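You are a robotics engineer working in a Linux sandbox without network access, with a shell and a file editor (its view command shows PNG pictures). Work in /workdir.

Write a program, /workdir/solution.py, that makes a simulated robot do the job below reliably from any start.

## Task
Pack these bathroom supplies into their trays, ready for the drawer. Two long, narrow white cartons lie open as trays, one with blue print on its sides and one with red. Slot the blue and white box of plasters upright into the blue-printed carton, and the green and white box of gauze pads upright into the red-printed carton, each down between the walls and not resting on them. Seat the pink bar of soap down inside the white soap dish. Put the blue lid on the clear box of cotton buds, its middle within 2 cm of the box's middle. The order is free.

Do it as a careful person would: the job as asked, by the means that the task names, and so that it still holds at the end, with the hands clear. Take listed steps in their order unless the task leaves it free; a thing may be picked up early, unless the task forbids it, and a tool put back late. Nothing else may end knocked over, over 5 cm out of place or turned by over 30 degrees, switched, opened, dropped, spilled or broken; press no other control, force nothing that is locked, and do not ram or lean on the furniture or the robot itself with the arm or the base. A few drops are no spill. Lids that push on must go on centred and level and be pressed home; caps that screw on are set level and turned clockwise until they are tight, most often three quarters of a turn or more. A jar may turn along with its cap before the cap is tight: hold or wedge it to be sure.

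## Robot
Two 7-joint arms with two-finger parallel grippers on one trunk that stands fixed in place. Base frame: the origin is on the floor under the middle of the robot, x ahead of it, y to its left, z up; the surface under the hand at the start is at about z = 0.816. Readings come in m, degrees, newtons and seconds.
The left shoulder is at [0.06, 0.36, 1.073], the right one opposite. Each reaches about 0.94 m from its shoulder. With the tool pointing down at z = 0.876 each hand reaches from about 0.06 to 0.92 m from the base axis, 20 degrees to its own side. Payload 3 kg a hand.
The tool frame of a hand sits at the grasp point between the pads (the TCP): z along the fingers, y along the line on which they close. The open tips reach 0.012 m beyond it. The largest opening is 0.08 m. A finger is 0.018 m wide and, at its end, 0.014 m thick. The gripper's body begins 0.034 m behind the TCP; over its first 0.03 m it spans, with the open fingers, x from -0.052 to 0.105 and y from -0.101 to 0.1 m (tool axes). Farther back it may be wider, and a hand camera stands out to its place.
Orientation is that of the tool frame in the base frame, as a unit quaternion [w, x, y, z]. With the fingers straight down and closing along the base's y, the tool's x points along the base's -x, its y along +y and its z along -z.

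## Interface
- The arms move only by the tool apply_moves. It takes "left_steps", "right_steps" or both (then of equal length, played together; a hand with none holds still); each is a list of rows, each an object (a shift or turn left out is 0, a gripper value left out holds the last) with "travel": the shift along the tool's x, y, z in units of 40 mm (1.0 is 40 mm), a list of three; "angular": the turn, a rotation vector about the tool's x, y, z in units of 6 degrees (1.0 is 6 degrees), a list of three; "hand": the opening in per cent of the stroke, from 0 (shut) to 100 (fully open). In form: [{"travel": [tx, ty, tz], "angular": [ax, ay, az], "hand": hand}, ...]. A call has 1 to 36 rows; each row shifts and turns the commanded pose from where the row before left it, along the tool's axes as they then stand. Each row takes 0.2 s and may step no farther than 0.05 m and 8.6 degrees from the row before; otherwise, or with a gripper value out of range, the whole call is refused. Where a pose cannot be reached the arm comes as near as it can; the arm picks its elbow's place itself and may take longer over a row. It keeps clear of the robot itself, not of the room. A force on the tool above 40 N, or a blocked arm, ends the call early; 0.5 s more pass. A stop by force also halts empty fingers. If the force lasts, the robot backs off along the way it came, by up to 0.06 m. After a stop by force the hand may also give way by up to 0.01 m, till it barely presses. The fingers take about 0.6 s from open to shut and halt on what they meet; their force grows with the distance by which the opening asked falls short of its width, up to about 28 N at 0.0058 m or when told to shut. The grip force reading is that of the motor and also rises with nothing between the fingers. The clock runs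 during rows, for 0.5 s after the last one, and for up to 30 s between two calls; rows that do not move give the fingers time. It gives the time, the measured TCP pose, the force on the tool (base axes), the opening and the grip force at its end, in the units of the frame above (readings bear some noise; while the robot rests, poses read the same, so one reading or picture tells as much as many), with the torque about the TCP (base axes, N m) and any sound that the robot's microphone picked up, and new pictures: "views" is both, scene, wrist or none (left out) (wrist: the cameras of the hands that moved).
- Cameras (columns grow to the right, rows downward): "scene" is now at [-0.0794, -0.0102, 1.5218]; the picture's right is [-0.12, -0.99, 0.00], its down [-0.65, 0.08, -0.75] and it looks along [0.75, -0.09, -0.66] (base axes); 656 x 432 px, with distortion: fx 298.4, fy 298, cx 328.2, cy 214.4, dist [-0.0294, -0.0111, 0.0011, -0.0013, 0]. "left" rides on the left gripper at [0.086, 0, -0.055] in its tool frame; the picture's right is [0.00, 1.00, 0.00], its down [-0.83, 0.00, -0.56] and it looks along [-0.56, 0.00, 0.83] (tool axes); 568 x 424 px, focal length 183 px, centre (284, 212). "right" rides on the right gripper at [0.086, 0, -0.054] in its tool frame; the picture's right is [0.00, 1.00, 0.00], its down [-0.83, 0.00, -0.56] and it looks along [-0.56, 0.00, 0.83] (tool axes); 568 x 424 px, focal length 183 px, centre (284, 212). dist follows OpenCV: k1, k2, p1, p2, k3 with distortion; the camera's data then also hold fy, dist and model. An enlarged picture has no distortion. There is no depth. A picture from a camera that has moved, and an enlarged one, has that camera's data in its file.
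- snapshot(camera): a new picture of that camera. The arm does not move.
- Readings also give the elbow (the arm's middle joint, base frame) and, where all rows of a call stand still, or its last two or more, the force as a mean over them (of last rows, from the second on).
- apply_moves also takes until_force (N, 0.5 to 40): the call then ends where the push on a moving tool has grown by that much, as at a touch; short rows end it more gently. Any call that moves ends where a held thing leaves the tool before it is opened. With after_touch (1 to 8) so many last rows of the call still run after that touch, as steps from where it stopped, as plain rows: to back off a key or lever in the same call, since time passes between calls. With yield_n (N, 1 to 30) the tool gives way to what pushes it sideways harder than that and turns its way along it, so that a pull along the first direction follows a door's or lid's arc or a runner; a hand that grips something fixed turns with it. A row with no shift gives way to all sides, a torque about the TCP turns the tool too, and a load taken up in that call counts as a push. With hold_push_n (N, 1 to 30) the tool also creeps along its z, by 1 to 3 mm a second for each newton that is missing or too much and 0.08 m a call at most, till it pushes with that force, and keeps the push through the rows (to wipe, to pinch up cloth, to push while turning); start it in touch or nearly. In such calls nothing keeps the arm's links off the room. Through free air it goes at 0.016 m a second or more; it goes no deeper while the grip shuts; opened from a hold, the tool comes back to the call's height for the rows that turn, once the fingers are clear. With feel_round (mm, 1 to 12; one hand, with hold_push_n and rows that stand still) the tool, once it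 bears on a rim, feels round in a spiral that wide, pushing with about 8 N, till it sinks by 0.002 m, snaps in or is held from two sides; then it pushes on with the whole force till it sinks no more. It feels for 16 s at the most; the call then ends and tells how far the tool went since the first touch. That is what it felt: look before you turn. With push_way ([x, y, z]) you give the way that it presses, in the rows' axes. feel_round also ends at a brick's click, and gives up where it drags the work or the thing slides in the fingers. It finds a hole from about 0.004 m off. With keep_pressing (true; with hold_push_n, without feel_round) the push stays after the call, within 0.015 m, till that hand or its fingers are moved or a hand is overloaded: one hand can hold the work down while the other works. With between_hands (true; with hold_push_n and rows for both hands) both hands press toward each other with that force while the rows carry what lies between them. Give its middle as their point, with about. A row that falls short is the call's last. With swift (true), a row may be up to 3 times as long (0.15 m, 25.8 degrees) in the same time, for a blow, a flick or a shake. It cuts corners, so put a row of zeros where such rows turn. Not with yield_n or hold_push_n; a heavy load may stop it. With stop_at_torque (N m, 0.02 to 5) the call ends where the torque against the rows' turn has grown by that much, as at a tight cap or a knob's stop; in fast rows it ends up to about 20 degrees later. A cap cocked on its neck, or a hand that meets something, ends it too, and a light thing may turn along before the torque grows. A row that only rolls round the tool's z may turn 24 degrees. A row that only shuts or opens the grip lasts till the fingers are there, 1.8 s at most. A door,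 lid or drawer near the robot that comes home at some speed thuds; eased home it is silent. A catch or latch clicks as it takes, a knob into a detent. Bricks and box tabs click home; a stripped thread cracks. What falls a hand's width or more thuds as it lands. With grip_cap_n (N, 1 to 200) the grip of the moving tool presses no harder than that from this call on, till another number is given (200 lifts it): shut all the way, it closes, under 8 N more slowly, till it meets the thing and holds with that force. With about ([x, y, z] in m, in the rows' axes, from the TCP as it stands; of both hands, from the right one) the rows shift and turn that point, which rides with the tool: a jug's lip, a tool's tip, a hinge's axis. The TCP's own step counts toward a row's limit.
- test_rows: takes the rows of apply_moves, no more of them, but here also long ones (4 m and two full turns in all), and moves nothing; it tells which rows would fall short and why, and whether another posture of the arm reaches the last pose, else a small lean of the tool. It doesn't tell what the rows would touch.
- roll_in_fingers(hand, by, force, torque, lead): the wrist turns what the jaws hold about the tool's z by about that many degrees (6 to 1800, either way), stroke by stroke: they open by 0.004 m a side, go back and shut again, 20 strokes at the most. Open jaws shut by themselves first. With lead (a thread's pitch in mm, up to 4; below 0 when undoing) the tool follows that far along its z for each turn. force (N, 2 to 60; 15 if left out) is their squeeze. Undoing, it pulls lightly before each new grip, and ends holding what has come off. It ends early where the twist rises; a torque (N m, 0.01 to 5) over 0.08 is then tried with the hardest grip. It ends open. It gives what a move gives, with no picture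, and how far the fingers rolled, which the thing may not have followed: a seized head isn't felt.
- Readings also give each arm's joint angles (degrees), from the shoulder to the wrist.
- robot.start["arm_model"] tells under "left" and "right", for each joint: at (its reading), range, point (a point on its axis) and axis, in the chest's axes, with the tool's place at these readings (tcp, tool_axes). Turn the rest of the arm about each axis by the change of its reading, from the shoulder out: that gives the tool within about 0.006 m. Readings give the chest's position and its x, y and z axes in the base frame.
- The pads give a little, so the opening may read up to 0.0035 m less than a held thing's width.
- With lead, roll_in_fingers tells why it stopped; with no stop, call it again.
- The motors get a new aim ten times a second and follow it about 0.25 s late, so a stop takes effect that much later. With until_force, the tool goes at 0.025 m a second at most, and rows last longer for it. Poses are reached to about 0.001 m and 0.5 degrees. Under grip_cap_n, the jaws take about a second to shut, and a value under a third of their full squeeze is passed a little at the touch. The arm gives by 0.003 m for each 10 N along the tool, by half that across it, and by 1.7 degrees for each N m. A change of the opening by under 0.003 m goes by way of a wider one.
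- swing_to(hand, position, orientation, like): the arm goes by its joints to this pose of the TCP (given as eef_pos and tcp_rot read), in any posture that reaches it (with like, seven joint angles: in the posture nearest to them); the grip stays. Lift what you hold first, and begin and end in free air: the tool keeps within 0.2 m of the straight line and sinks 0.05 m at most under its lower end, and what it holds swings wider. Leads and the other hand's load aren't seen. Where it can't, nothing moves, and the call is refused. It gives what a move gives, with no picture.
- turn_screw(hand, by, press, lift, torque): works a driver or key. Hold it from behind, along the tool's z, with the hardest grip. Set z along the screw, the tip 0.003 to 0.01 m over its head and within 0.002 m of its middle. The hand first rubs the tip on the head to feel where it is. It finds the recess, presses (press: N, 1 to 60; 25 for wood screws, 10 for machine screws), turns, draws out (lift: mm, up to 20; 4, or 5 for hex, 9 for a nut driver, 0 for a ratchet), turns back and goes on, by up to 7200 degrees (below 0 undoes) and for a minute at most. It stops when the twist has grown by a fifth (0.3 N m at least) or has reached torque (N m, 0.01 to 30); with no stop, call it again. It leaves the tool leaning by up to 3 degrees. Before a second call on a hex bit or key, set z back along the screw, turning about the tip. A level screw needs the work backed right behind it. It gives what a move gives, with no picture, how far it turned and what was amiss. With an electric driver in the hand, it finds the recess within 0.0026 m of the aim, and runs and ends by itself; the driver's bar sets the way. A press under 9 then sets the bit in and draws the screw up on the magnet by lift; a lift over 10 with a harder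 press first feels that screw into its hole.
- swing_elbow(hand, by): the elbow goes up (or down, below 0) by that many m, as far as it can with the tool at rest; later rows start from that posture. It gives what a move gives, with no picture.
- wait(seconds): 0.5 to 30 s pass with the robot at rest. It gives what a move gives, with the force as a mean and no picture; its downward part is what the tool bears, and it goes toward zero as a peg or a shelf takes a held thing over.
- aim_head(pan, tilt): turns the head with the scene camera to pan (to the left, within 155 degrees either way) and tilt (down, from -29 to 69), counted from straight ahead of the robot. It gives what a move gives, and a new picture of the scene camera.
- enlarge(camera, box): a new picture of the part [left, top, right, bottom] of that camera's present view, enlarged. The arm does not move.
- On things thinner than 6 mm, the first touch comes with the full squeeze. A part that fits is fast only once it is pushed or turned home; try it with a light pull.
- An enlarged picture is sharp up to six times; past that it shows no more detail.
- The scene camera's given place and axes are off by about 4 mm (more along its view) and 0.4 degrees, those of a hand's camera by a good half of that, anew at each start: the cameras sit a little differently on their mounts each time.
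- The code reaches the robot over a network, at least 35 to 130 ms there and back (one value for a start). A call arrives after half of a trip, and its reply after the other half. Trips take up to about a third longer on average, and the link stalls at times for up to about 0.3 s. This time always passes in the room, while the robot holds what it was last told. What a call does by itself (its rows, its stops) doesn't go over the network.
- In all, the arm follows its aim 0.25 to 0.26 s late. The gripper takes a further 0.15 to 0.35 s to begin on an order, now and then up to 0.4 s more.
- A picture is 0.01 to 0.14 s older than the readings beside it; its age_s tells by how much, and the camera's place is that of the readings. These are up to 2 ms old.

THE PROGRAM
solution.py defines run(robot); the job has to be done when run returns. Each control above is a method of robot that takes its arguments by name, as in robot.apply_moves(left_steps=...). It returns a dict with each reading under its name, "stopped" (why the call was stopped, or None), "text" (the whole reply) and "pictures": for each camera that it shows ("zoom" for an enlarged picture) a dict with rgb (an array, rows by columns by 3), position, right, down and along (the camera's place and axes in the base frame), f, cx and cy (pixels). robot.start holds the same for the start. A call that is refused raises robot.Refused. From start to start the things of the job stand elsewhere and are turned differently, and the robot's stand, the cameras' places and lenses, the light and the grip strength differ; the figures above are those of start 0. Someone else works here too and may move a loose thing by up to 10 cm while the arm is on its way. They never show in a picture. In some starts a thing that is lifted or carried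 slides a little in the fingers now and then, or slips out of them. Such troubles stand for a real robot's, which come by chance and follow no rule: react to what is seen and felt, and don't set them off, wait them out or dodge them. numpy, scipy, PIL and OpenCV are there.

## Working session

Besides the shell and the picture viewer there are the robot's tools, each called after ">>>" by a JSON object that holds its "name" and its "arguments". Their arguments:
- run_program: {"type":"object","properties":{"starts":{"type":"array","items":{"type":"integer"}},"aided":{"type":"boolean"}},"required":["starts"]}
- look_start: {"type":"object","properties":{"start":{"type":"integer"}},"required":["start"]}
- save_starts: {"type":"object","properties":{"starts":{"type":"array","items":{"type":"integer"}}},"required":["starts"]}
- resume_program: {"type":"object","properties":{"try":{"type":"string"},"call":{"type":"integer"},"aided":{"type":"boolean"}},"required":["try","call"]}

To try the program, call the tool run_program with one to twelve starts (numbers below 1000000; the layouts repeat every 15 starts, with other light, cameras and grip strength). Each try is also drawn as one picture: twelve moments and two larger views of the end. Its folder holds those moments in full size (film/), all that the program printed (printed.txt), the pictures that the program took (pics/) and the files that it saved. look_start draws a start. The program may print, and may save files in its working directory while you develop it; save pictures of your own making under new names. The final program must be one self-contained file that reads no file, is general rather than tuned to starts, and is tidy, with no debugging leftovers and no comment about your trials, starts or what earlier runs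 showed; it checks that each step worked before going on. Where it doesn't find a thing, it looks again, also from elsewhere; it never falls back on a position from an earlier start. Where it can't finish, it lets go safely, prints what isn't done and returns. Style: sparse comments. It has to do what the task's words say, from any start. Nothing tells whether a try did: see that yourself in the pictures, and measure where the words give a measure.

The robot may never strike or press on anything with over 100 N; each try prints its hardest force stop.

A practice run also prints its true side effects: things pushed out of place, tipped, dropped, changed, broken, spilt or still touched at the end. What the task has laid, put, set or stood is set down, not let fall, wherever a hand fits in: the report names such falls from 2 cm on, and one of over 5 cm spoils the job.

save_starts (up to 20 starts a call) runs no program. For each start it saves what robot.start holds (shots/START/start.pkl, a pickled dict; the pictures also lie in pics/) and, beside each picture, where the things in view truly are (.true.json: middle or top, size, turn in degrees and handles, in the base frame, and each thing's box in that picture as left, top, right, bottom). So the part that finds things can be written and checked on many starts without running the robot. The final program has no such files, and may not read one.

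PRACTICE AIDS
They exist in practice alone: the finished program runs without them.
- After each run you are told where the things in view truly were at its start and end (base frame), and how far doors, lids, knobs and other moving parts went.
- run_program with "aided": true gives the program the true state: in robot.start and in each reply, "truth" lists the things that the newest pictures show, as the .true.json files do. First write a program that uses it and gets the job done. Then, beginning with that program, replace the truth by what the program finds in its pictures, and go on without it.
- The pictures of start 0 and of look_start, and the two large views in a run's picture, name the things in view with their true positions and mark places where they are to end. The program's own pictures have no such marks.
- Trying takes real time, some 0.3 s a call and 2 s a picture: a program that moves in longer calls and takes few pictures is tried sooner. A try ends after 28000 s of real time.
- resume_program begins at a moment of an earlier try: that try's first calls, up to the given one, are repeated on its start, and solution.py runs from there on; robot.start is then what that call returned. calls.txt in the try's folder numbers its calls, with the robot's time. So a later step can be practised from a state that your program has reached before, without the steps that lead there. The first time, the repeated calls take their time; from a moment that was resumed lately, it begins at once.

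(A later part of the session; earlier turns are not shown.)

```bash
cd /workdir && ls && cat mk.sh && wc -l src/*.py && cat src/a_head.py src/b_arm.py
```

```text
__pycache__
build.sh
dev
mk.sh
mont.py
pics
runs
shots
solution.py
src
src_v2
start0
summ.py
view
#!/bin/bash
cd /workdir; ./build.sh src/a_head.py src/b_arm.py src/c_plan.py src/e_view.py src/f_find.py src/d_body.py src/g_look.py src/h_job.py "$@"
  151 src/a_head.py
  190 src/b_arm.py
  191 src/c_plan.py
  112 src/d_body.py
  128 src/e_view.py
  274 src/f_find.py
  190 src/g_look.py
  268 src/h_job.py
 1504 total
"""Packs plasters and gauze into their cartons, soap into its dish, and lids the cotton buds."""
import copy
import itertools
from collections import Counter, defaultdict, namedtuple
from contextlib import contextmanager
from functools import partial

import cv2
import numpy as np
from scipy.optimize import least_squares
from scipy.spatial import cKDTree
from scipy.spatial.transform import Rotation

DEG = np.pi / 180
UP = np.array([0.0, 0.0, 1.0])
DOWNWARD = np.diag([1.0, -1.0, -1.0])
STROKE = 0.08
HANDS = ("right", "left")
OTHER = {"right": "left", "left": "right"}

BOXES = ("plasters", "gauze")
CARTONS = ("blue carton", "red carton")
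HOME = {"lid": "bud box", "plasters": "blue carton", "gauze": "red carton", "soap": "dish"}
# A toppled box counts as a flat thing of its own, whose x points to the box's top.
TOPPLED = {"face-up plasters": "plasters", "face-down plasters": "plasters", "toppled gauze": "gauze"}
# Outer sizes in a thing's own axes: x along it, y across it, z up.
SIZE = {name: np.array(size) for name, size in {
    "plasters": (0.072, 0.026, 0.105), "gauze": (0.072, 0.026, 0.105),
    "lid": (0.097, 0.071, 0.012), "soap": (0.087, 0.0555, 0.030),
    "blue carton": (0.185, 0.042, 0.038), "red carton": (0.185, 0.042, 0.038),
    "bud box": (0.088, 0.062, 0.026), "dish": (0.124, 0.089, 0.024),
    **dict.fromkeys(TOPPLED, (0.105, 0.071, 0.026))}.items()}
# Height of a packed thing's middle above the counter.
SEATED = {"plasters": 0.0555, "gauze": 0.0555, "lid": 0.024, "soap": 0.024}
# How far its middle may lie from its home's, along that and across it.
LEEWAY = {"plasters": (0.06, 0.008), "gauze": (0.06, 0.008), "lid": (0.01, 0.01), "soap": (0.02, 0.018)}

Pose = namedtuple("Pose", "p R")


class Setback(Exception):
    """A step did not work; the job is taken up afresh."""


@contextmanager
def noted(what):
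    try:
        yield
    except Setback as setback:
        print(f"{what}: {setback}.")


def forms(name):
    return [name] + [form for form, box in TOPPLED.items() if box == name]


# ---------------------------------------------------------------- geometry

def turn(vec):
    return Rotation.from_rotvec(vec).as_matrix()


def about(axis, angle):
    return turn(np.multiply.outer(angle, np.eye(3)[axis]))


def turn_vector(R):
    return Rotation.from_matrix(R).as_rotvec()


def rotate(R, v):
    return (R @ np.asarray(v, float)[..., None])[..., 0]


def compose(a, b):
    return Pose(a.p + rotate(a.R, b.p), a.R @ b.R)


def inverse(a):
    back = np.swapaxes(a.R, -1, -2)
    return Pose(-rotate(back, a.p), back)


def place(pose, points):
    return pose.p[..., None, :] + points @ np.swapaxes(pose.R, -1, -2)


def heading(R):
    return np.arctan2(R[..., 1, 0], R[..., 0, 0])


def wrap(angle, period=2 * np.pi):
    return (angle + period / 2) % period - period / 2


def tilt_of(pose):
    return np.arccos(np.clip(pose.R[2, 2], -1, 1))


def corners(lo, hi):
    return np.array(list(itertools.product(*zip(lo, hi))))


def outline(name, pose, margin=0.0):
    half = SIZE[name] / 2 + [margin, margin, 0]
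    return place(pose, corners(-half, half))


def way_pose(way):
    """A way point is x, y, z, the unwrapped yaw, and the lean about the base's x and y."""
    lean = np.concatenate([way[..., 4:], np.zeros_like(way[..., :1])], -1)
    return Pose(way[..., :3], turn(lean) @ about(2, way[..., 3]) @ DOWNWARD)


def pose_way(pose, near_yaw):
    z = pose.R[..., 2]
    axis = np.cross(-UP, z)
    sine = np.linalg.norm(axis, axis=-1, keepdims=True)
    lean = axis / np.maximum(sine, 1e-9) * np.arctan2(sine, -z[..., 2:])
    yaw = near_yaw + wrap(heading(turn(-lean) @ pose.R) - near_yaw)
    return np.concatenate([pose.p, yaw[..., None], lean[..., :2]], -1)


def mirrored(way):
    return way * [1, -1, 1, -1, -1, 1] + [0, 0, 0, 2 * np.pi, 0, 0]


def raised(way, by):
    way = way.copy()
    way[..., 2] += by
    return way


def evolve(cost, lo, hi, rng, size=400, rounds=6, seed=None):
    """Evolutionary search for the vector of least cost within bounds."""
    lo, hi = np.array(lo, float), np.array(hi, float)
    genes = rng.uniform(lo, hi, (2 * size, len(lo)))
    genes[::2] = np.where(rng.random(genes[::2].shape) < 0.4, (lo + hi) / 2, genes[::2])
    if seed is not None:
        genes[0] = seed
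    costs = cost(genes)
    for k in range(rounds):
        keep = np.argsort(costs)[:max(6, size // (8 + 6 * k))]
        genes, costs = genes[keep], costs[keep]
        young = genes[rng.integers(len(genes), size=size)]
        spread = (hi - lo) * 0.25 * rng.random((size, 1)) * (rng.random(young.shape) < 0.5)
        young = np.clip(young + rng.normal(size=young.shape) * spread, lo, hi)
        genes, costs = np.r_[genes, young], np.r_[costs, cost(young)]
    return genes[costs.argmin()], costs.min()


# ---------------------------------------------------------------- arm and room

def hand_balls():
    """Balls (x, y, z, radius) that cover the gripper's body and cameras, in tool axes."""
    balls = [(0, y, -0.051, 0.019) for y in np.linspace(-0.085, 0.085, 9)]
    balls += [(0, y, z, 0.027) for y in np.linspace(-0.078, 0.078, 6) for z in (-0.075, -0.1)]
    balls += [(0, y, -0.138, 0.032) for y in (-0.06, 0.06)]
    balls += [(-0.038, 0, -0.056, 0.02), (-0.038, 0, -0.075, 0.02), (0.089, 0, -0.063, 0.023),
              (0.055, 0, -0.082, 0.014), (0, 0, -0.13, 0.046), (0, 0, -0.17, 0.047)]
    return np.array(balls)


def finger_balls(width):
    return np.array([(0, s * (width / 2 + out), z, 0.01) for s in (-1, 1)
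                     for out, z in ((0.007, 0.003), (0.015, -0.018))])


def thing_balls(name, pose):
    radius = min(SIZE[name].min() / 2, 0.013)
    axes = [np.linspace(-h, h, int(np.ceil(2 * h / 0.028)) + 1) for h in SIZE[name] / 2 - radius]
    points = place(pose, np.array(list(itertools.product(*axes))))
    return np.concatenate([points, np.full_like(points[..., :1], radius + 0.002)], -1)


class Arm:
    """Kinematics of one arm, for many postures at once."""

    def __init__(self, hand, start):
        model = start["arm_model"][hand]
        chest = Pose(np.array(start["chest position"]), np.array(start["chest axes"]).T)
        self.hand = hand
        self.side = 1 if hand == "left" else -1
        self.zero = np.radians(model["at"])
        self.lo, self.hi = np.radians(model["range"]).T
        self.points = place(chest, np.array(model["point"]))
        axes = rotate(chest.R, model["axis"])
        self.axes = axes / np.linalg.norm(axes, axis=1, keepdims=True)
        self.skews = np.array([np.cross(np.eye(3), a) for a in self.axes])
        self.tool = compose(chest, Pose(model["tcp"], turn(turn_vector(np.array(model["tool_axes"]).T))))
        self.shoulder, elbow, wrist = self.points[[0, 3, 5]]
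        fore = self.axes[4] * np.sign(self.axes[4] @ (wrist - elbow))
        inward, z = -self.side * self.axes[5], self.tool.R[:, 2]
        hub = wrist + (self.tool.p - wrist) - z * (z @ (self.tool.p - wrist))
        forearm = [(0.38, 0, 0.06), (0.33, 0, 0.06), (0.28, 0, 0.06), (0.23, 0, 0.06), (0.185, 0.03, 0.055),
                   (0.15, 0.06, 0.045), (0.11, 0.08, 0.042), (0.07, 0.088, 0.04), (0.035, 0.088, 0.042),
                   (0, 0.083, 0.05), (0, 0.04, 0.055), (0, 0, 0.053)]
        self.links = {
            3: np.array([(*elbow + self.axes[3] * t, 0.07) for t in (-0.055, 0.055)]),
            4: np.array([(*wrist - fore * t + inward * u, r) for t, u, r in forearm]),
            5: np.array([(*hub + z * t, 0.047) for t in (-0.04, -0.01, 0.02)] + [(*(hub + wrist) / 2, 0.052)]),
            6: np.c_[place(self.tool, hand_balls()[:, :3]), hand_balls()[:, 3]]}
        self.radii = np.concatenate([b[:, 3] for b in self.links.values()])

    def frames(self, q):
        sin, cos = np.sin(q - self.zero), np.cos(q - self.zero)
        out = [Pose(np.zeros(3), np.eye(3))]
        for j, (K, point) in enumerate(zip(self.skews, self.points)):
            R = np.eye(3) + sin[:, j, None, None] * K + (1 - cos[:, j, None, None]) * (K @ K)
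            out.append(compose(out[-1], Pose(point - R @ point, R)))
        return out[1:]

    def balls(self, frames):
        return np.concatenate([place(frames[j], b[:, :3]) for j, b in self.links.items()], 1)

    def step(self, q, frames, goal):
        """The smallest joint step toward a tool pose, as the arm's own control takes it."""
        tool = compose(frames[6], self.tool)
        axes = np.stack([f.R @ a for f, a in zip(frames, self.axes)], 1)
        points = np.stack([f.R @ p + f.p for f, p in zip(frames, self.points)], 1)
        J = np.concatenate([np.cross(axes, tool.p[:, None] - points), 0.3 * axes], 2)
        D = goal.R @ np.swapaxes(tool.R, 1, 2)
        twist = np.stack([D[:, 2, 1] - D[:, 1, 2], D[:, 0, 2] - D[:, 2, 0], D[:, 1, 0] - D[:, 0, 1]], 1)
        sine = np.linalg.norm(twist, axis=1, keepdims=True) + 1e-12
        twist *= np.arctan2(sine, np.trace(D, axis1=1, axis2=2)[:, None] - 1) / sine
        miss = np.concatenate([goal.p - tool.p, 0.3 * twist], 1)
        dq = rotate(J, np.linalg.solve(np.swapaxes(J, 1, 2) @ J + 1e-4 * np.eye(6), miss[..., None])[..., 0])
        dq /= np.maximum(1, np.abs(dq).max(1, keepdims=True) / 0.35)
        return np.clip(q + dq, self.lo, self.hi), np.linalg.norm(miss, axis=1)

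    def solve(self, goal, swivel):
        reach = goal.p - self.shoulder
        q = np.tile(np.radians([0, 15, 0, 95, 0, 70, -45]), (len(reach), 1))
        q[:, 0] = -self.side * np.arctan2(reach[:, 1], reach[:, 0]) - 0.8 * swivel
        q[:, 2] = swivel
        x = compose(self.frames(q)[6], self.tool).R
        q[:, 6] += self.side * wrap(heading(goal.R) - heading(x))
        for _ in range(16):
            q, miss = self.step(q, self.frames(q), goal)
        return q, miss

    def strain(self, q):
        """Grows as a joint nears its stop or the elbow straightens; over 1 is too near."""
        room = np.minimum(q - self.lo, self.hi - q).min(1)
        return np.maximum(0, np.maximum((13 * DEG - room) / (8 * DEG), (52 * DEG - q[:, 3]) / (14 * DEG)))


class Field:
    """Distances to the nearest obstacle, on a grid."""

    def __init__(self, origin, cell, values):
        self.origin, self.cell, self.values = np.asarray(origin), cell, values

    def __call__(self, points):
        index = ((points - self.origin) / self.cell + 0.5).astype(np.int32)
        return self.values.ravel()[np.ravel_multi_index(np.moveaxis(index, -1, 0), self.values.shape, "clip")]

    def clearance(self, balls):
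        return (self(balls[..., :3]) - balls[..., 3]).min(-1)


def clutter_field(cloud, solids, table):
    """Everything seen is taken to stand solid on the counter."""
    origin, cell = np.array([0.05, -0.85, table]), 0.005
    tops = np.zeros((230, 310), np.float32)
    i, j = np.clip(np.round((cloud - origin)[:, :2] / cell).astype(int), 0, np.array(tops.shape) - 1).T
    np.maximum.at(tops, (i, j), cloud[:, 2] - table)
    for points in solids:
        outline = cv2.convexHull(np.round((points - origin)[:, 1::-1] / cell * 16).astype(np.int32))
        tops = np.maximum(tops, cv2.fillConvexPoly(tops * 0, outline, points[:, 2].max() - table, shift=4))
    layers = [cv2.distanceTransform((tops < max(k - 0.5, 1.6) * cell).astype(np.uint8), cv2.DIST_L2, 5)
              for k in range(76)]
    flat = np.minimum(np.stack(layers, 2), 24) ** 2
    full = flat.copy()
    for k in range(1, 24):
        np.minimum(full[..., k:], flat[..., :-k] + k * k, out=full[..., k:])
    return Field(origin, cell, np.sqrt(full) * cell)


def bulk_field(balls, radii, columns, wall, table):
    """The other arm, both arms' columns, the wall, and the space where things may hang on it."""
    origin, cell = np.array([-0.3, -0.9, table]), 0.015
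    x, y, z = np.meshgrid(*[o + cell * np.arange(n, dtype=np.float32) for o, n in zip(origin, (100, 120, 52))],
                          indexing="ij", sparse=True)
    hung = np.hypot(np.maximum(wall - 0.17 - x, 0), np.maximum(table + 0.37 - z, 0))
    values = np.minimum(hung, wall - x) + 0 * y
    for c in columns:
        values = np.minimum(values, np.sqrt((x - c[0]) ** 2 + (y - c[1]) ** 2 + np.maximum(z - c[2], 0) ** 2) - 0.09)
    for c, r in zip(balls, radii):
        values = np.minimum(values, np.sqrt((x - c[0]) ** 2 + (y - c[1]) ** 2 + (z - c[2]) ** 2) - r - 0.01)
    return Field(origin, cell, values)


class Rehearsal:
    """Plays many paths through on the arm's model, and keeps the worst of each."""

    def __init__(self, arm, q, table, bulk):
        self.arm, self.q, self.table, self.bulk = arm, q, table, bulk
        self.gap, self.grip_gap = np.ones(len(q)), np.ones(len(q))
        self.strain, self.miss, self.toll = np.zeros((3, len(q)))

    def note(self, frames, clutter, extra=None):
        balls = self.arm.balls(frames)
        gaps = np.minimum(np.minimum(clutter(balls), self.bulk(balls)), balls[..., 2] - self.table + 0.012)
        gap = (gaps - self.arm.radii).min(1)
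        self.gap = np.minimum(self.gap, gap)
        if extra is not None:
            points = place(compose(frames[6], self.arm.tool), extra[..., :3])
            self.grip_gap = np.minimum(self.grip_gap, (clutter(points) - extra[..., 3]).min(1))
        return np.maximum(1 - gap / 0.04, 0) ** 2

    def follow(self, a, b, clutter, extra=None):
        span = np.maximum(np.linalg.norm((b - a)[..., :3], axis=-1) / 0.02,
                          np.linalg.norm((b - a)[..., 3:], axis=-1) / (8 * DEG))
        count = int(np.clip(np.ceil(np.percentile(span, 80)), 2, 30))
        frames, toll = self.arm.frames(self.q), 0
        for t in np.arange(1, count + 1) / count:
            goal = way_pose(a + (b - a) * t)
            self.q, _ = self.arm.step(self.q, frames, goal)
            frames = self.arm.frames(self.q)
            toll = np.maximum(toll, self.note(frames, clutter, extra))
            self.strain = np.maximum(self.strain, self.arm.strain(self.q))
        self.q, _ = self.arm.step(self.q, frames, goal)
        self.miss = np.maximum(self.miss, self.arm.step(self.q, self.arm.frames(self.q), goal)[1])
        self.toll += toll + 0.012 * span + 0.1 * np.maximum(span - 1.5 * count, 0)

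    def swing(self, q, clutter):
        for t in np.linspace(0.1, 1, 10):
            self.note(self.arm.frames(self.q + (q - self.q) * t), clutter, finger_balls(STROKE))
        self.toll += 0.1 * np.linalg.norm(q - self.q, axis=1)
        self.q = q

    def cost(self):
        return (self.toll + 12 * np.maximum(1 - self.gap / 0.03, 0) ** 2
                + 2 * np.maximum(1 - self.grip_gap / 0.016, 0) ** 2
                + 2 * self.strain ** 2 + 30 * np.maximum(self.strain - 1, 0) + 1000 * self.miss)

    def sound(self):
        return bool(self.gap[0] > 0.003 and self.grip_gap[0] > -0.008 and self.strain[0] < 1.3 and self.miss[0] < 0.002)
```

```bash
cd /workdir && cat src/c_plan.py src/e_view.py
```

```text
# ---------------------------------------------------------------- planning

# How a thing is handled: the opening on the way in; the grasp's height over its middle; the heights of the
# two looks over the grasp, and of the hover over the seat; the squeeze; the bounds of the hand's pitch, roll,
# shift and skew at the grasp; the bounds of the thing's tilt and slide in its seat; how far it may be moved
# before it is lifted high; and the grasp's own pitch and shift.
Style = namedtuple("Style", "opening height hover low drop squeeze pitch roll shift skew tilt slide creep lean offset",
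                   defaults=(0,) * 8)
STYLE = {
    "lid": Style(0.08, 0.0078, 0.06, 0.028, 0.035, 22, 20 * DEG),
    "soap": Style(0.078, 0.006, 0.06, 0.038, 0.055, 22, 45 * DEG, 10 * DEG, 0.012, 22 * DEG, 24 * DEG),
    **dict.fromkeys(BOXES, Style(0.056, 0.0315, 0.065, 0.045, 0.053, 15, 20 * DEG, slide=0.03, creep=0.1)),
    **dict.fromkeys(TOPPLED, Style(0.08, 0.005, 0.06, 0.035, 0.025, 15, 25 * DEG, lean=45 * DEG, offset=0.03))}
HIGH = 0.3
# Steps of hooking the lid on: its low corner's place beyond and above its seat, and the share of the tilt.
HOOK = ((0.005, 0.016, 1), (0.005, 0.0035, 1), (-0.004, 0.0035, 1), (-0.0027, 0.0035, 1), (-0.0027, 0.0035, 0))


def tips_over(tool, level):
    """The tool's pose, raised as far as needed to keep the finger tips over a level."""
    tips = place(tool, corners((-0.009, -0.05, 0.012), (0.009, 0.05, 0.012)))
    return Pose(tool.p + np.multiply.outer(np.maximum(level - tips[..., 2].min(-1), 0), UP), tool.R)


class Planner:
    """Chooses grasp, posture and path for taking one thing to its goal with one arm."""

    def __init__(self, arm, name, thing, goal, rooms, table, rng):
        self.arm, self.hand, self.table, self.rng = arm, arm.hand, table, rng
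        self.name, self.thing, self.goal = name, thing, goal
        self.clutter, self.at_thing, self.at_home, self.bulk = rooms
        self.style = s = STYLE[name]
        self.floor = table + 0.001 + SIZE["dish"][2] * (name == "soap")
        self.creep = s.creep * (self.at_thing.clearance(thing_balls(name, thing)) > 0.003)
        self.pick_bounds = np.array([1, s.pitch, s.roll, s.shift, s.skew, 1.1, 0.1, 0.1])
        self.carry_bounds = np.array([2.49, s.slide, s.tilt, s.tilt / 2, 1, 0.12, 0.12, 1, 0.5, 0.3, 0.3,
                                      self.creep, self.creep, self.creep > 0])
        self.leave_bounds = np.array([0.12, 0.12, 1, 0.5, 0.3, 0.3, 0.1, 0.1])

    def divert(self, spot):
        """Makes a spot on the counter the goal."""
        self.goal, self.floor, self.at_home = spot, self.table + 0.001, self.at_thing
        self.carry_bounds[1:4] = self.carry_genes[1:4] = 0

    def rehearsal(self, q, count):
        return Rehearsal(self.arm, np.tile(q, (count, 1)), self.table, self.bulk)

    def grasp(self, thing, genes):
        """The tool's pose at the grasp, and the thing's pose in the closed hand."""
        flip, pitch, roll, shift, skew = genes.T[:5]
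        s = self.style
        square = thing.R @ about(2, np.pi * ((flip > 0) | (s.lean > 0))) @ DOWNWARD @ about(1, pitch + s.lean)
        R = about(2, skew) @ square @ about(0, roll)
        p = thing.p + np.multiply.outer(shift + s.offset, thing.R[:, 0]) + s.height * thing.R[:, 2]
        tool = tips_over(Pose(p, R), self.table + 0.0018)
        return tool, compose(inverse(Pose(tool.p, square)), thing)

    def seat(self, held, genes, near_yaw):
        """The way point at which the held thing is at its goal; a toppled box is stood up, facing any way."""
        turns, slide, roll, pitch = genes.T[:4]
        stance = about(1, -np.pi / 2 * (self.name in TOPPLED))
        hand_yaw = pose_way(Pose(held.p, stance @ np.swapaxes(held.R, -1, -2)), 0).T[3]
        aligned = wrap(heading(self.goal.R) + hand_yaw - near_yaw, np.pi) + np.pi * np.round(turns)
        yaw = near_yaw + (turns if self.name in TOPPLED else aligned)
        R = about(2, yaw - hand_yaw) @ about(0, roll) @ about(1, pitch)
        # Let go at a tilt, the soap slides off the lower finger, so it is aimed short.
        p = self.goal.p + np.multiply.outer(slide, self.goal.R[:, 0]) - 0.025 * roll[:, None] * R[..., 1] * [1, 1, 0]
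        p[..., 2] += 0.03 * np.hypot(roll, pitch)
        return pose_way(tips_over(compose(Pose(p, R @ stance), inverse(held)), self.floor), yaw)

    def overhead(self, way, shift):
        """A free pose high over a way point, drawn in toward the shoulder."""
        high = way.copy()
        reach = way[:, :2] - self.arm.shoulder[:2]
        far = np.linalg.norm(reach, axis=1, keepdims=True)
        high[:, :2] = self.arm.shoulder[:2] + reach * np.clip(far, 0.36, 0.56) / far + shift
        high[:, 2] = self.table + HIGH
        high[:, 4:] *= 0.5
        return high

    def pick(self, q, genes):
        tool, held = self.grasp(self.thing, genes)
        grasp = pose_way(tool, 0)
        hover = raised(grasp, self.style.hover)
        entry = self.overhead(hover, genes[:, 6:8])
        over = raised(hover + 0.35 * (entry - hover) * [1, 1, 0, 0, 1, 1], 0.6 * (entry - hover)[:, 2])
        run, fingers = self.rehearsal(q, len(genes)), finger_balls(self.style.opening)
        start = run.q
        run.q, run.miss = self.arm.solve(tool, genes[:, 5])
        q_grasp = run.q
        run.note(self.arm.frames(run.q), self.at_thing, fingers)
        run.follow(grasp, hover, self.at_thing, fingers)
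        run.follow(hover, over, self.at_thing, fingers)
        run.follow(over, entry, self.clutter, fingers)
        q_entry = run.q
        run.swing(start, self.clutter)
        run.q = q_grasp
        pitch, roll, shift, skew, swivel = genes.T[1:6]
        run.toll += ((pitch / self.style.pitch) ** 2 * (1 if self.name == "soap" else 4) + (roll / (6 * DEG)) ** 2
                     + (shift / 0.015) ** 2 + (skew / (12 * DEG)) ** 2 + 0.5 * swivel ** 2)
        return run, held, q_entry, [entry, over, hover, grasp]

    def carry(self, run, start, held, genes):
        seat = self.seat(held, genes, start[..., 3])
        hover = raised(seat, self.style.drop)
        start = start + 0 * seat
        low = start.copy()
        low[:, :2] += genes[:, 11:13]
        low[:, 3] += np.maximum(genes[:, 13], 0) * (seat - start)[:, 3]
        lift = raised(low, np.maximum(hover[:, 2] - low[:, 2], 0) + 0.2 * np.maximum(genes[:, 4], 0))
        via = (lift + hover) / 2
        via[:, :2] += genes[:, 5:7]
        via[:, 2] = lift[:, 2] + 0.1 * np.maximum(genes[:, 7], 0)
        via[:, 3] += genes[:, 8] * (hover - lift)[:, 3]
        via[:, 4:] += genes[:, 9:11]
        over = raised(hover, np.maximum(lift[:, 2] - hover[:, 2] - 0.02, 0))
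        fingers = finger_balls(SIZE[self.name][1])
        load = thing_balls(self.name, held)
        load = np.concatenate([load, np.broadcast_to(fingers, load.shape[:-2] + fingers.shape)], -2)
        if self.creep:
            run.follow(start, low, self.at_thing, load)
            # Near the counter's front a box could topple over the edge, so there it is kept low.
            run.toll += 20 * np.maximum(self.goal.p[0] - 0.04 - np.c_[low[:, 0], via[:, 0]], 0).sum(1)
        run.follow(low, lift, self.at_thing)
        for a, b in ((lift, via), (via, over), (over, hover)):
            run.follow(a, b, self.at_thing, load)
        run.follow(hover, seat, self.at_home, load if self.at_home is self.at_thing else fingers)
        slide, roll, pitch = genes.T[1:4]
        run.toll += ((slide / 0.04) ** 2 + (roll ** 2 + 2 * pitch ** 2) / (12 * DEG) ** 2
                     + 8 * (via[:, 2] - hover[:, 2]))
        return [low, lift, via, over, hover, seat]

    def plan_job(self, q, effort, failures):
        """`failures` counts earlier tries with the hand either way round."""
        split = len(self.pick_bounds)

        def play(genes):
            run, held, q_entry, path = self.pick(q, genes[:, :split])
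            self.carry(run, path[-1], held, genes[:, split:])
            run.toll += np.where(genes[:, 0] > 0, failures[True], failures[False]) ** 2
            return run, q_entry, path

        bounds = np.r_[self.pick_bounds, self.carry_bounds]
        genes, cost = evolve(lambda g: play(g)[0].cost(), -bounds, bounds, self.rng, 150 * effort, 3 + 2 * effort)
        run, q_entry, path = play(genes[None])
        self.pick_genes, self.carry_genes = genes[:split], genes[split:]
        self.q_entry, self.approach = q_entry[0], [w[0] for w in path]
        self.cost, self.gap = cost if run.sound() else np.inf, run.gap[0]
        return self

    def plan_carry(self, q, start, held):
        def play(genes):
            run = self.rehearsal(q, len(genes))
            return run, self.carry(run, start, held, genes)

        for size in (250, 800):
            self.carry_genes, _ = evolve(lambda g: play(g)[0].cost(), -self.carry_bounds, self.carry_bounds,
                                         self.rng, size, 6, self.carry_genes)
            run, path = play(self.carry_genes[None])
            if run.sound():
                return [w[0] for w in path]
        raise Setback("there is no clear way to carry it")

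    def plan_hook(self, q, start, held, seat):
        """The lid fits snugly: hook one corner over the box, draw the box into it, then level the lid."""
        signs = corners((-1, -1, 1), (1, 1, 1))[::2]
        corner, tilt = signs * [0.044, 0.031, -0.006], signs[:, [1, 0, 2]] * [-7 * DEG, 6 * DEG, 0]
        run, path = self.rehearsal(q, len(signs)), [np.tile(start, (len(signs), 1))]
        for out, up, share in HOOK:
            R = turn(tilt * share)
            lid = compose(compose(way_pose(seat), held), Pose(corner + signs * [out, out, up] - rotate(R, corner), R))
            path.append(pose_way(compose(lid, inverse(held)), seat[3]))
            run.follow(path[-2], path[-1], self.at_home, finger_balls(SIZE["lid"][1]))
        return [ways[run.cost().argmin()] for ways in path[1:]]

    def plan_leave(self, q, start, width):
        def play(genes):
            run, here = self.rehearsal(q, len(genes)), np.tile(start, (len(genes), 1))
            high = self.overhead(here, genes[:, 6:])
            via = (here + high) / 2
            via[:, :2] += genes[:, :2]
            via[:, 2] += genes[:, 2] * (high - here)[:, 2] / 2
            via[:, 3:] += genes[:, 3:6]
            run.follow(here, via, self.clutter, finger_balls(width))
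            run.follow(via, high, self.clutter, finger_balls(width))
            return run, [via, high]

        genes, _ = evolve(lambda g: play(g)[0].cost(), -self.leave_bounds, self.leave_bounds, self.rng, 200, 4)
        return [w[0] for w in play(genes[None])[1]]


# ---------------------------------------------------------------- cameras

def blur(image, sigma):
    return cv2.GaussianBlur(image, (0, 0), sigma)


def grid(lo, hi, z, cell):
    x, y = np.meshgrid(np.arange(lo[0], hi[0], cell), np.arange(lo[1], hi[1], cell), indexing="ij")
    return np.stack([x, y, np.full_like(x, z)], -1)


def hand_hulls(width):
    """Convex pieces of the gripper that its own camera sees, in tool axes."""
    tip = corners((-0.011, width / 2 - 0.002, -0.009), (0.011, width / 2 + 0.016, 0.014))
    root = corners((-0.013, width / 2 + 0.004, -0.04), (0.013, width / 2 + 0.03, -0.024))
    fingers = [piece * [1, side, 1] for side in (-1, 1) for piece in (tip, np.r_[tip[::2], root])]
    return [corners((-0.03, -0.2, -0.06), (0.02, 0.2, -0.033))] + fingers


class View:
    """A picture with its camera, corrected for how that sits on its mount."""

    def __init__(self, picture, fix=np.zeros(6)):
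        axes = np.stack([picture["right"], picture["down"], picture["along"]], 1)
        self.pose = compose(Pose(np.array(picture["position"]), axes), Pose(fix[:3], turn(fix[3:])))
        self.f, self.centre = picture["f"], np.array([picture["cx"], picture["cy"]]) - 0.5
        self.rgb = picture["rgb"]
        self.seen = np.ones(self.rgb.shape[:2], np.uint8)

    def project(self, points):
        local = (points - self.pose.p) @ self.pose.R
        return local[..., :2] / np.maximum(local[..., 2:], 1e-3) * self.f + self.centre

    def rays(self, pixels):
        flat = (pixels - self.centre) / self.f
        return np.concatenate([flat, np.ones_like(flat[..., :1])], -1) @ self.pose.R.T

    def hit(self, pixels, z):
        rays = self.rays(pixels)
        return self.pose.p + rays * (z - self.pose.p[2]) / rays[..., 2:]

    def sample(self, image, points):
        return cv2.remap(image, self.project(points).astype(np.float32), None, cv2.INTER_LINEAR,
                         borderValue=(np.nan,) * 4)

    def without(self, hulls):
        """The same view, blind to what these convex bodies cover."""
        view = copy.copy(self)
        view.seen = self.seen.copy()
        for points in hulls:
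            cv2.fillConvexPoly(view.seen, cv2.convexHull(np.clip(self.project(points), -2e4, 2e4).astype(np.int32)), 0)
        return view

    def hide(self, hulls):
        self.seen = self.without(hulls).seen
        return self


def match_grain(a, b, reach, half=24):
    """Where patches of one plan view of the counter lie in another, in cells."""
    found, wide = [], half + reach
    for r, c in itertools.product(range(wide, len(a) - wide, 30), repeat=2):
        patch, area = a[r - half:r + half + 1, c - half:c + half + 1], b[r - wide:r + wide + 1, c - wide:c + wide + 1]
        if np.isnan(patch).any() or np.isnan(area).any() or (np.abs(patch) > 0.029).mean() > 0.03:
            continue
        score = cv2.matchTemplate(area, patch, cv2.TM_CCOEFF_NORMED)
        i, j = np.unravel_index(score.argmax(), score.shape)
        if score[i, j] > 0.5 and 0 < min(i, j) and max(i, j) < 2 * reach:
            lo, hi = score[[i - 1, i], [j, j - 1]], score[[i + 1, i], [j, j + 1]]
            peak = [i, j] + (lo - hi) / (2 * (lo + hi - 2 * score[i, j]))
            found.append([(r, c), peak + (r - reach, c - reach)])
    return np.array(found).reshape(-1, 2, 2)


def calibrate(pictures, spot):
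    """A hand camera's offset on its mount and the counter's height, from the counter's grain."""
    state, cell = np.r_[np.zeros(6), spot[2]], 0.0005
    for reach in (26, 5):
        views = [View(picture, state[:6]) for picture in pictures]
        ground = grid(spot - 0.13, spot + 0.13, state[6], cell)
        plans = [view.sample(np.log(view.rgb.mean(2, np.float32) + 4), ground) for view in views]
        plans = [np.clip(blur(plan, 1.2) - blur(plan, 4), -0.03, 0.03) for plan in plans]
        pairs = []
        for i, j in itertools.combinations(range(len(views)), 2):
            points = ground[0, 0] + match_grain(plans[i], plans[j], reach) @ np.eye(2, 3) * cell
            pairs.append((i, j, views[i].project(points[:, 0]), views[j].project(points[:, 1])))

        def gaps(x):
            fixed = [View(picture, x[:6]) for picture in pictures]
            return np.concatenate([fixed[i].hit(a, x[6]) - fixed[j].hit(b, x[6]) for i, j, a, b in pairs])[:, :2]

        for scale in (0.002, 0.0003):
            state = least_squares(lambda x: np.r_[gaps(x).ravel(), 0.02 * x[:6]], state,
                                  loss="cauchy", f_scale=scale, x_scale=0.001).x
    return state[:6], state[6], np.sum(np.linalg.norm(gaps(state), axis=1) < 0.0006)


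def stereo(middle, others):
    """Points on the edges in a picture, by a depth sweep against two pairs of its neighbours."""
    def texture(view):
        image = np.sqrt(view.rgb.astype(np.float32))
        image = blur(image / np.median(image[:250]), 0.7)
        grey = image.mean(2)
        return np.dstack([cv2.Sobel(grey, -1, 1, 0) / 4, cv2.Sobel(grey, -1, 0, 1) / 4,
                          (image[..., 0] - image[..., 1]) / 2, (grey - blur(grey, 6)) / 2])

    own, theirs = texture(middle), [texture(view) for view in others]
    for image in theirs:
        image[middle.seen == 0] = 9
    K = np.array([[middle.f, 0, middle.centre[0]], [0, middle.f, middle.centre[1]], [0, 0, 1]])
    nearness = np.arange(1.1, 9.5, 0.07)
    costs = np.empty((len(nearness), *middle.seen.shape), np.float32)
    for k, near in enumerate(nearness):
        each = []
        for view, image in zip(others, theirs):
            H = K @ view.pose.R.T @ (middle.pose.R + np.outer(middle.pose.p - view.pose.p, UP * near)) @ np.linalg.inv(K)
            warped = cv2.warpPerspective(image, H, own.shape[1::-1], flags=cv2.INTER_LINEAR | cv2.WARP_INVERSE_MAP,
                                         borderValue=(9,) * 4)
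            each.append(cv2.blur(np.minimum(cv2.transform(cv2.absdiff(warped, own), np.ones((1, 4))), 0.15), (5, 5)))
        costs[k] = np.minimum(*each[:2]) + np.minimum(*each[2:]) + 0.25 * sum(each)
    k, best = costs.argmin(0), costs.min(0)
    rival = np.where(np.abs(np.arange(len(nearness))[:, None, None] - k) > 5, costs, 9).min(0)
    y, x = np.nonzero((cv2.erode(middle.seen, np.ones((7, 7))) > 0) & (np.hypot(own[..., 0], own[..., 1]) > 0.012)
                      & (best < 0.7 * rival) & (rival - best > 0.012) & (k > 0) & (k < len(nearness) - 1))
    a, b, c = (costs[k[y, x] + d, y, x] for d in (-1, 0, 1))
    depth = 1 / (nearness[k[y, x]] + 0.07 * (a - c) / (2 * (a + c - 2 * b) + 1e-9))
    return middle.pose.p + middle.rays(np.c_[x, y]) * depth[:, None]
```

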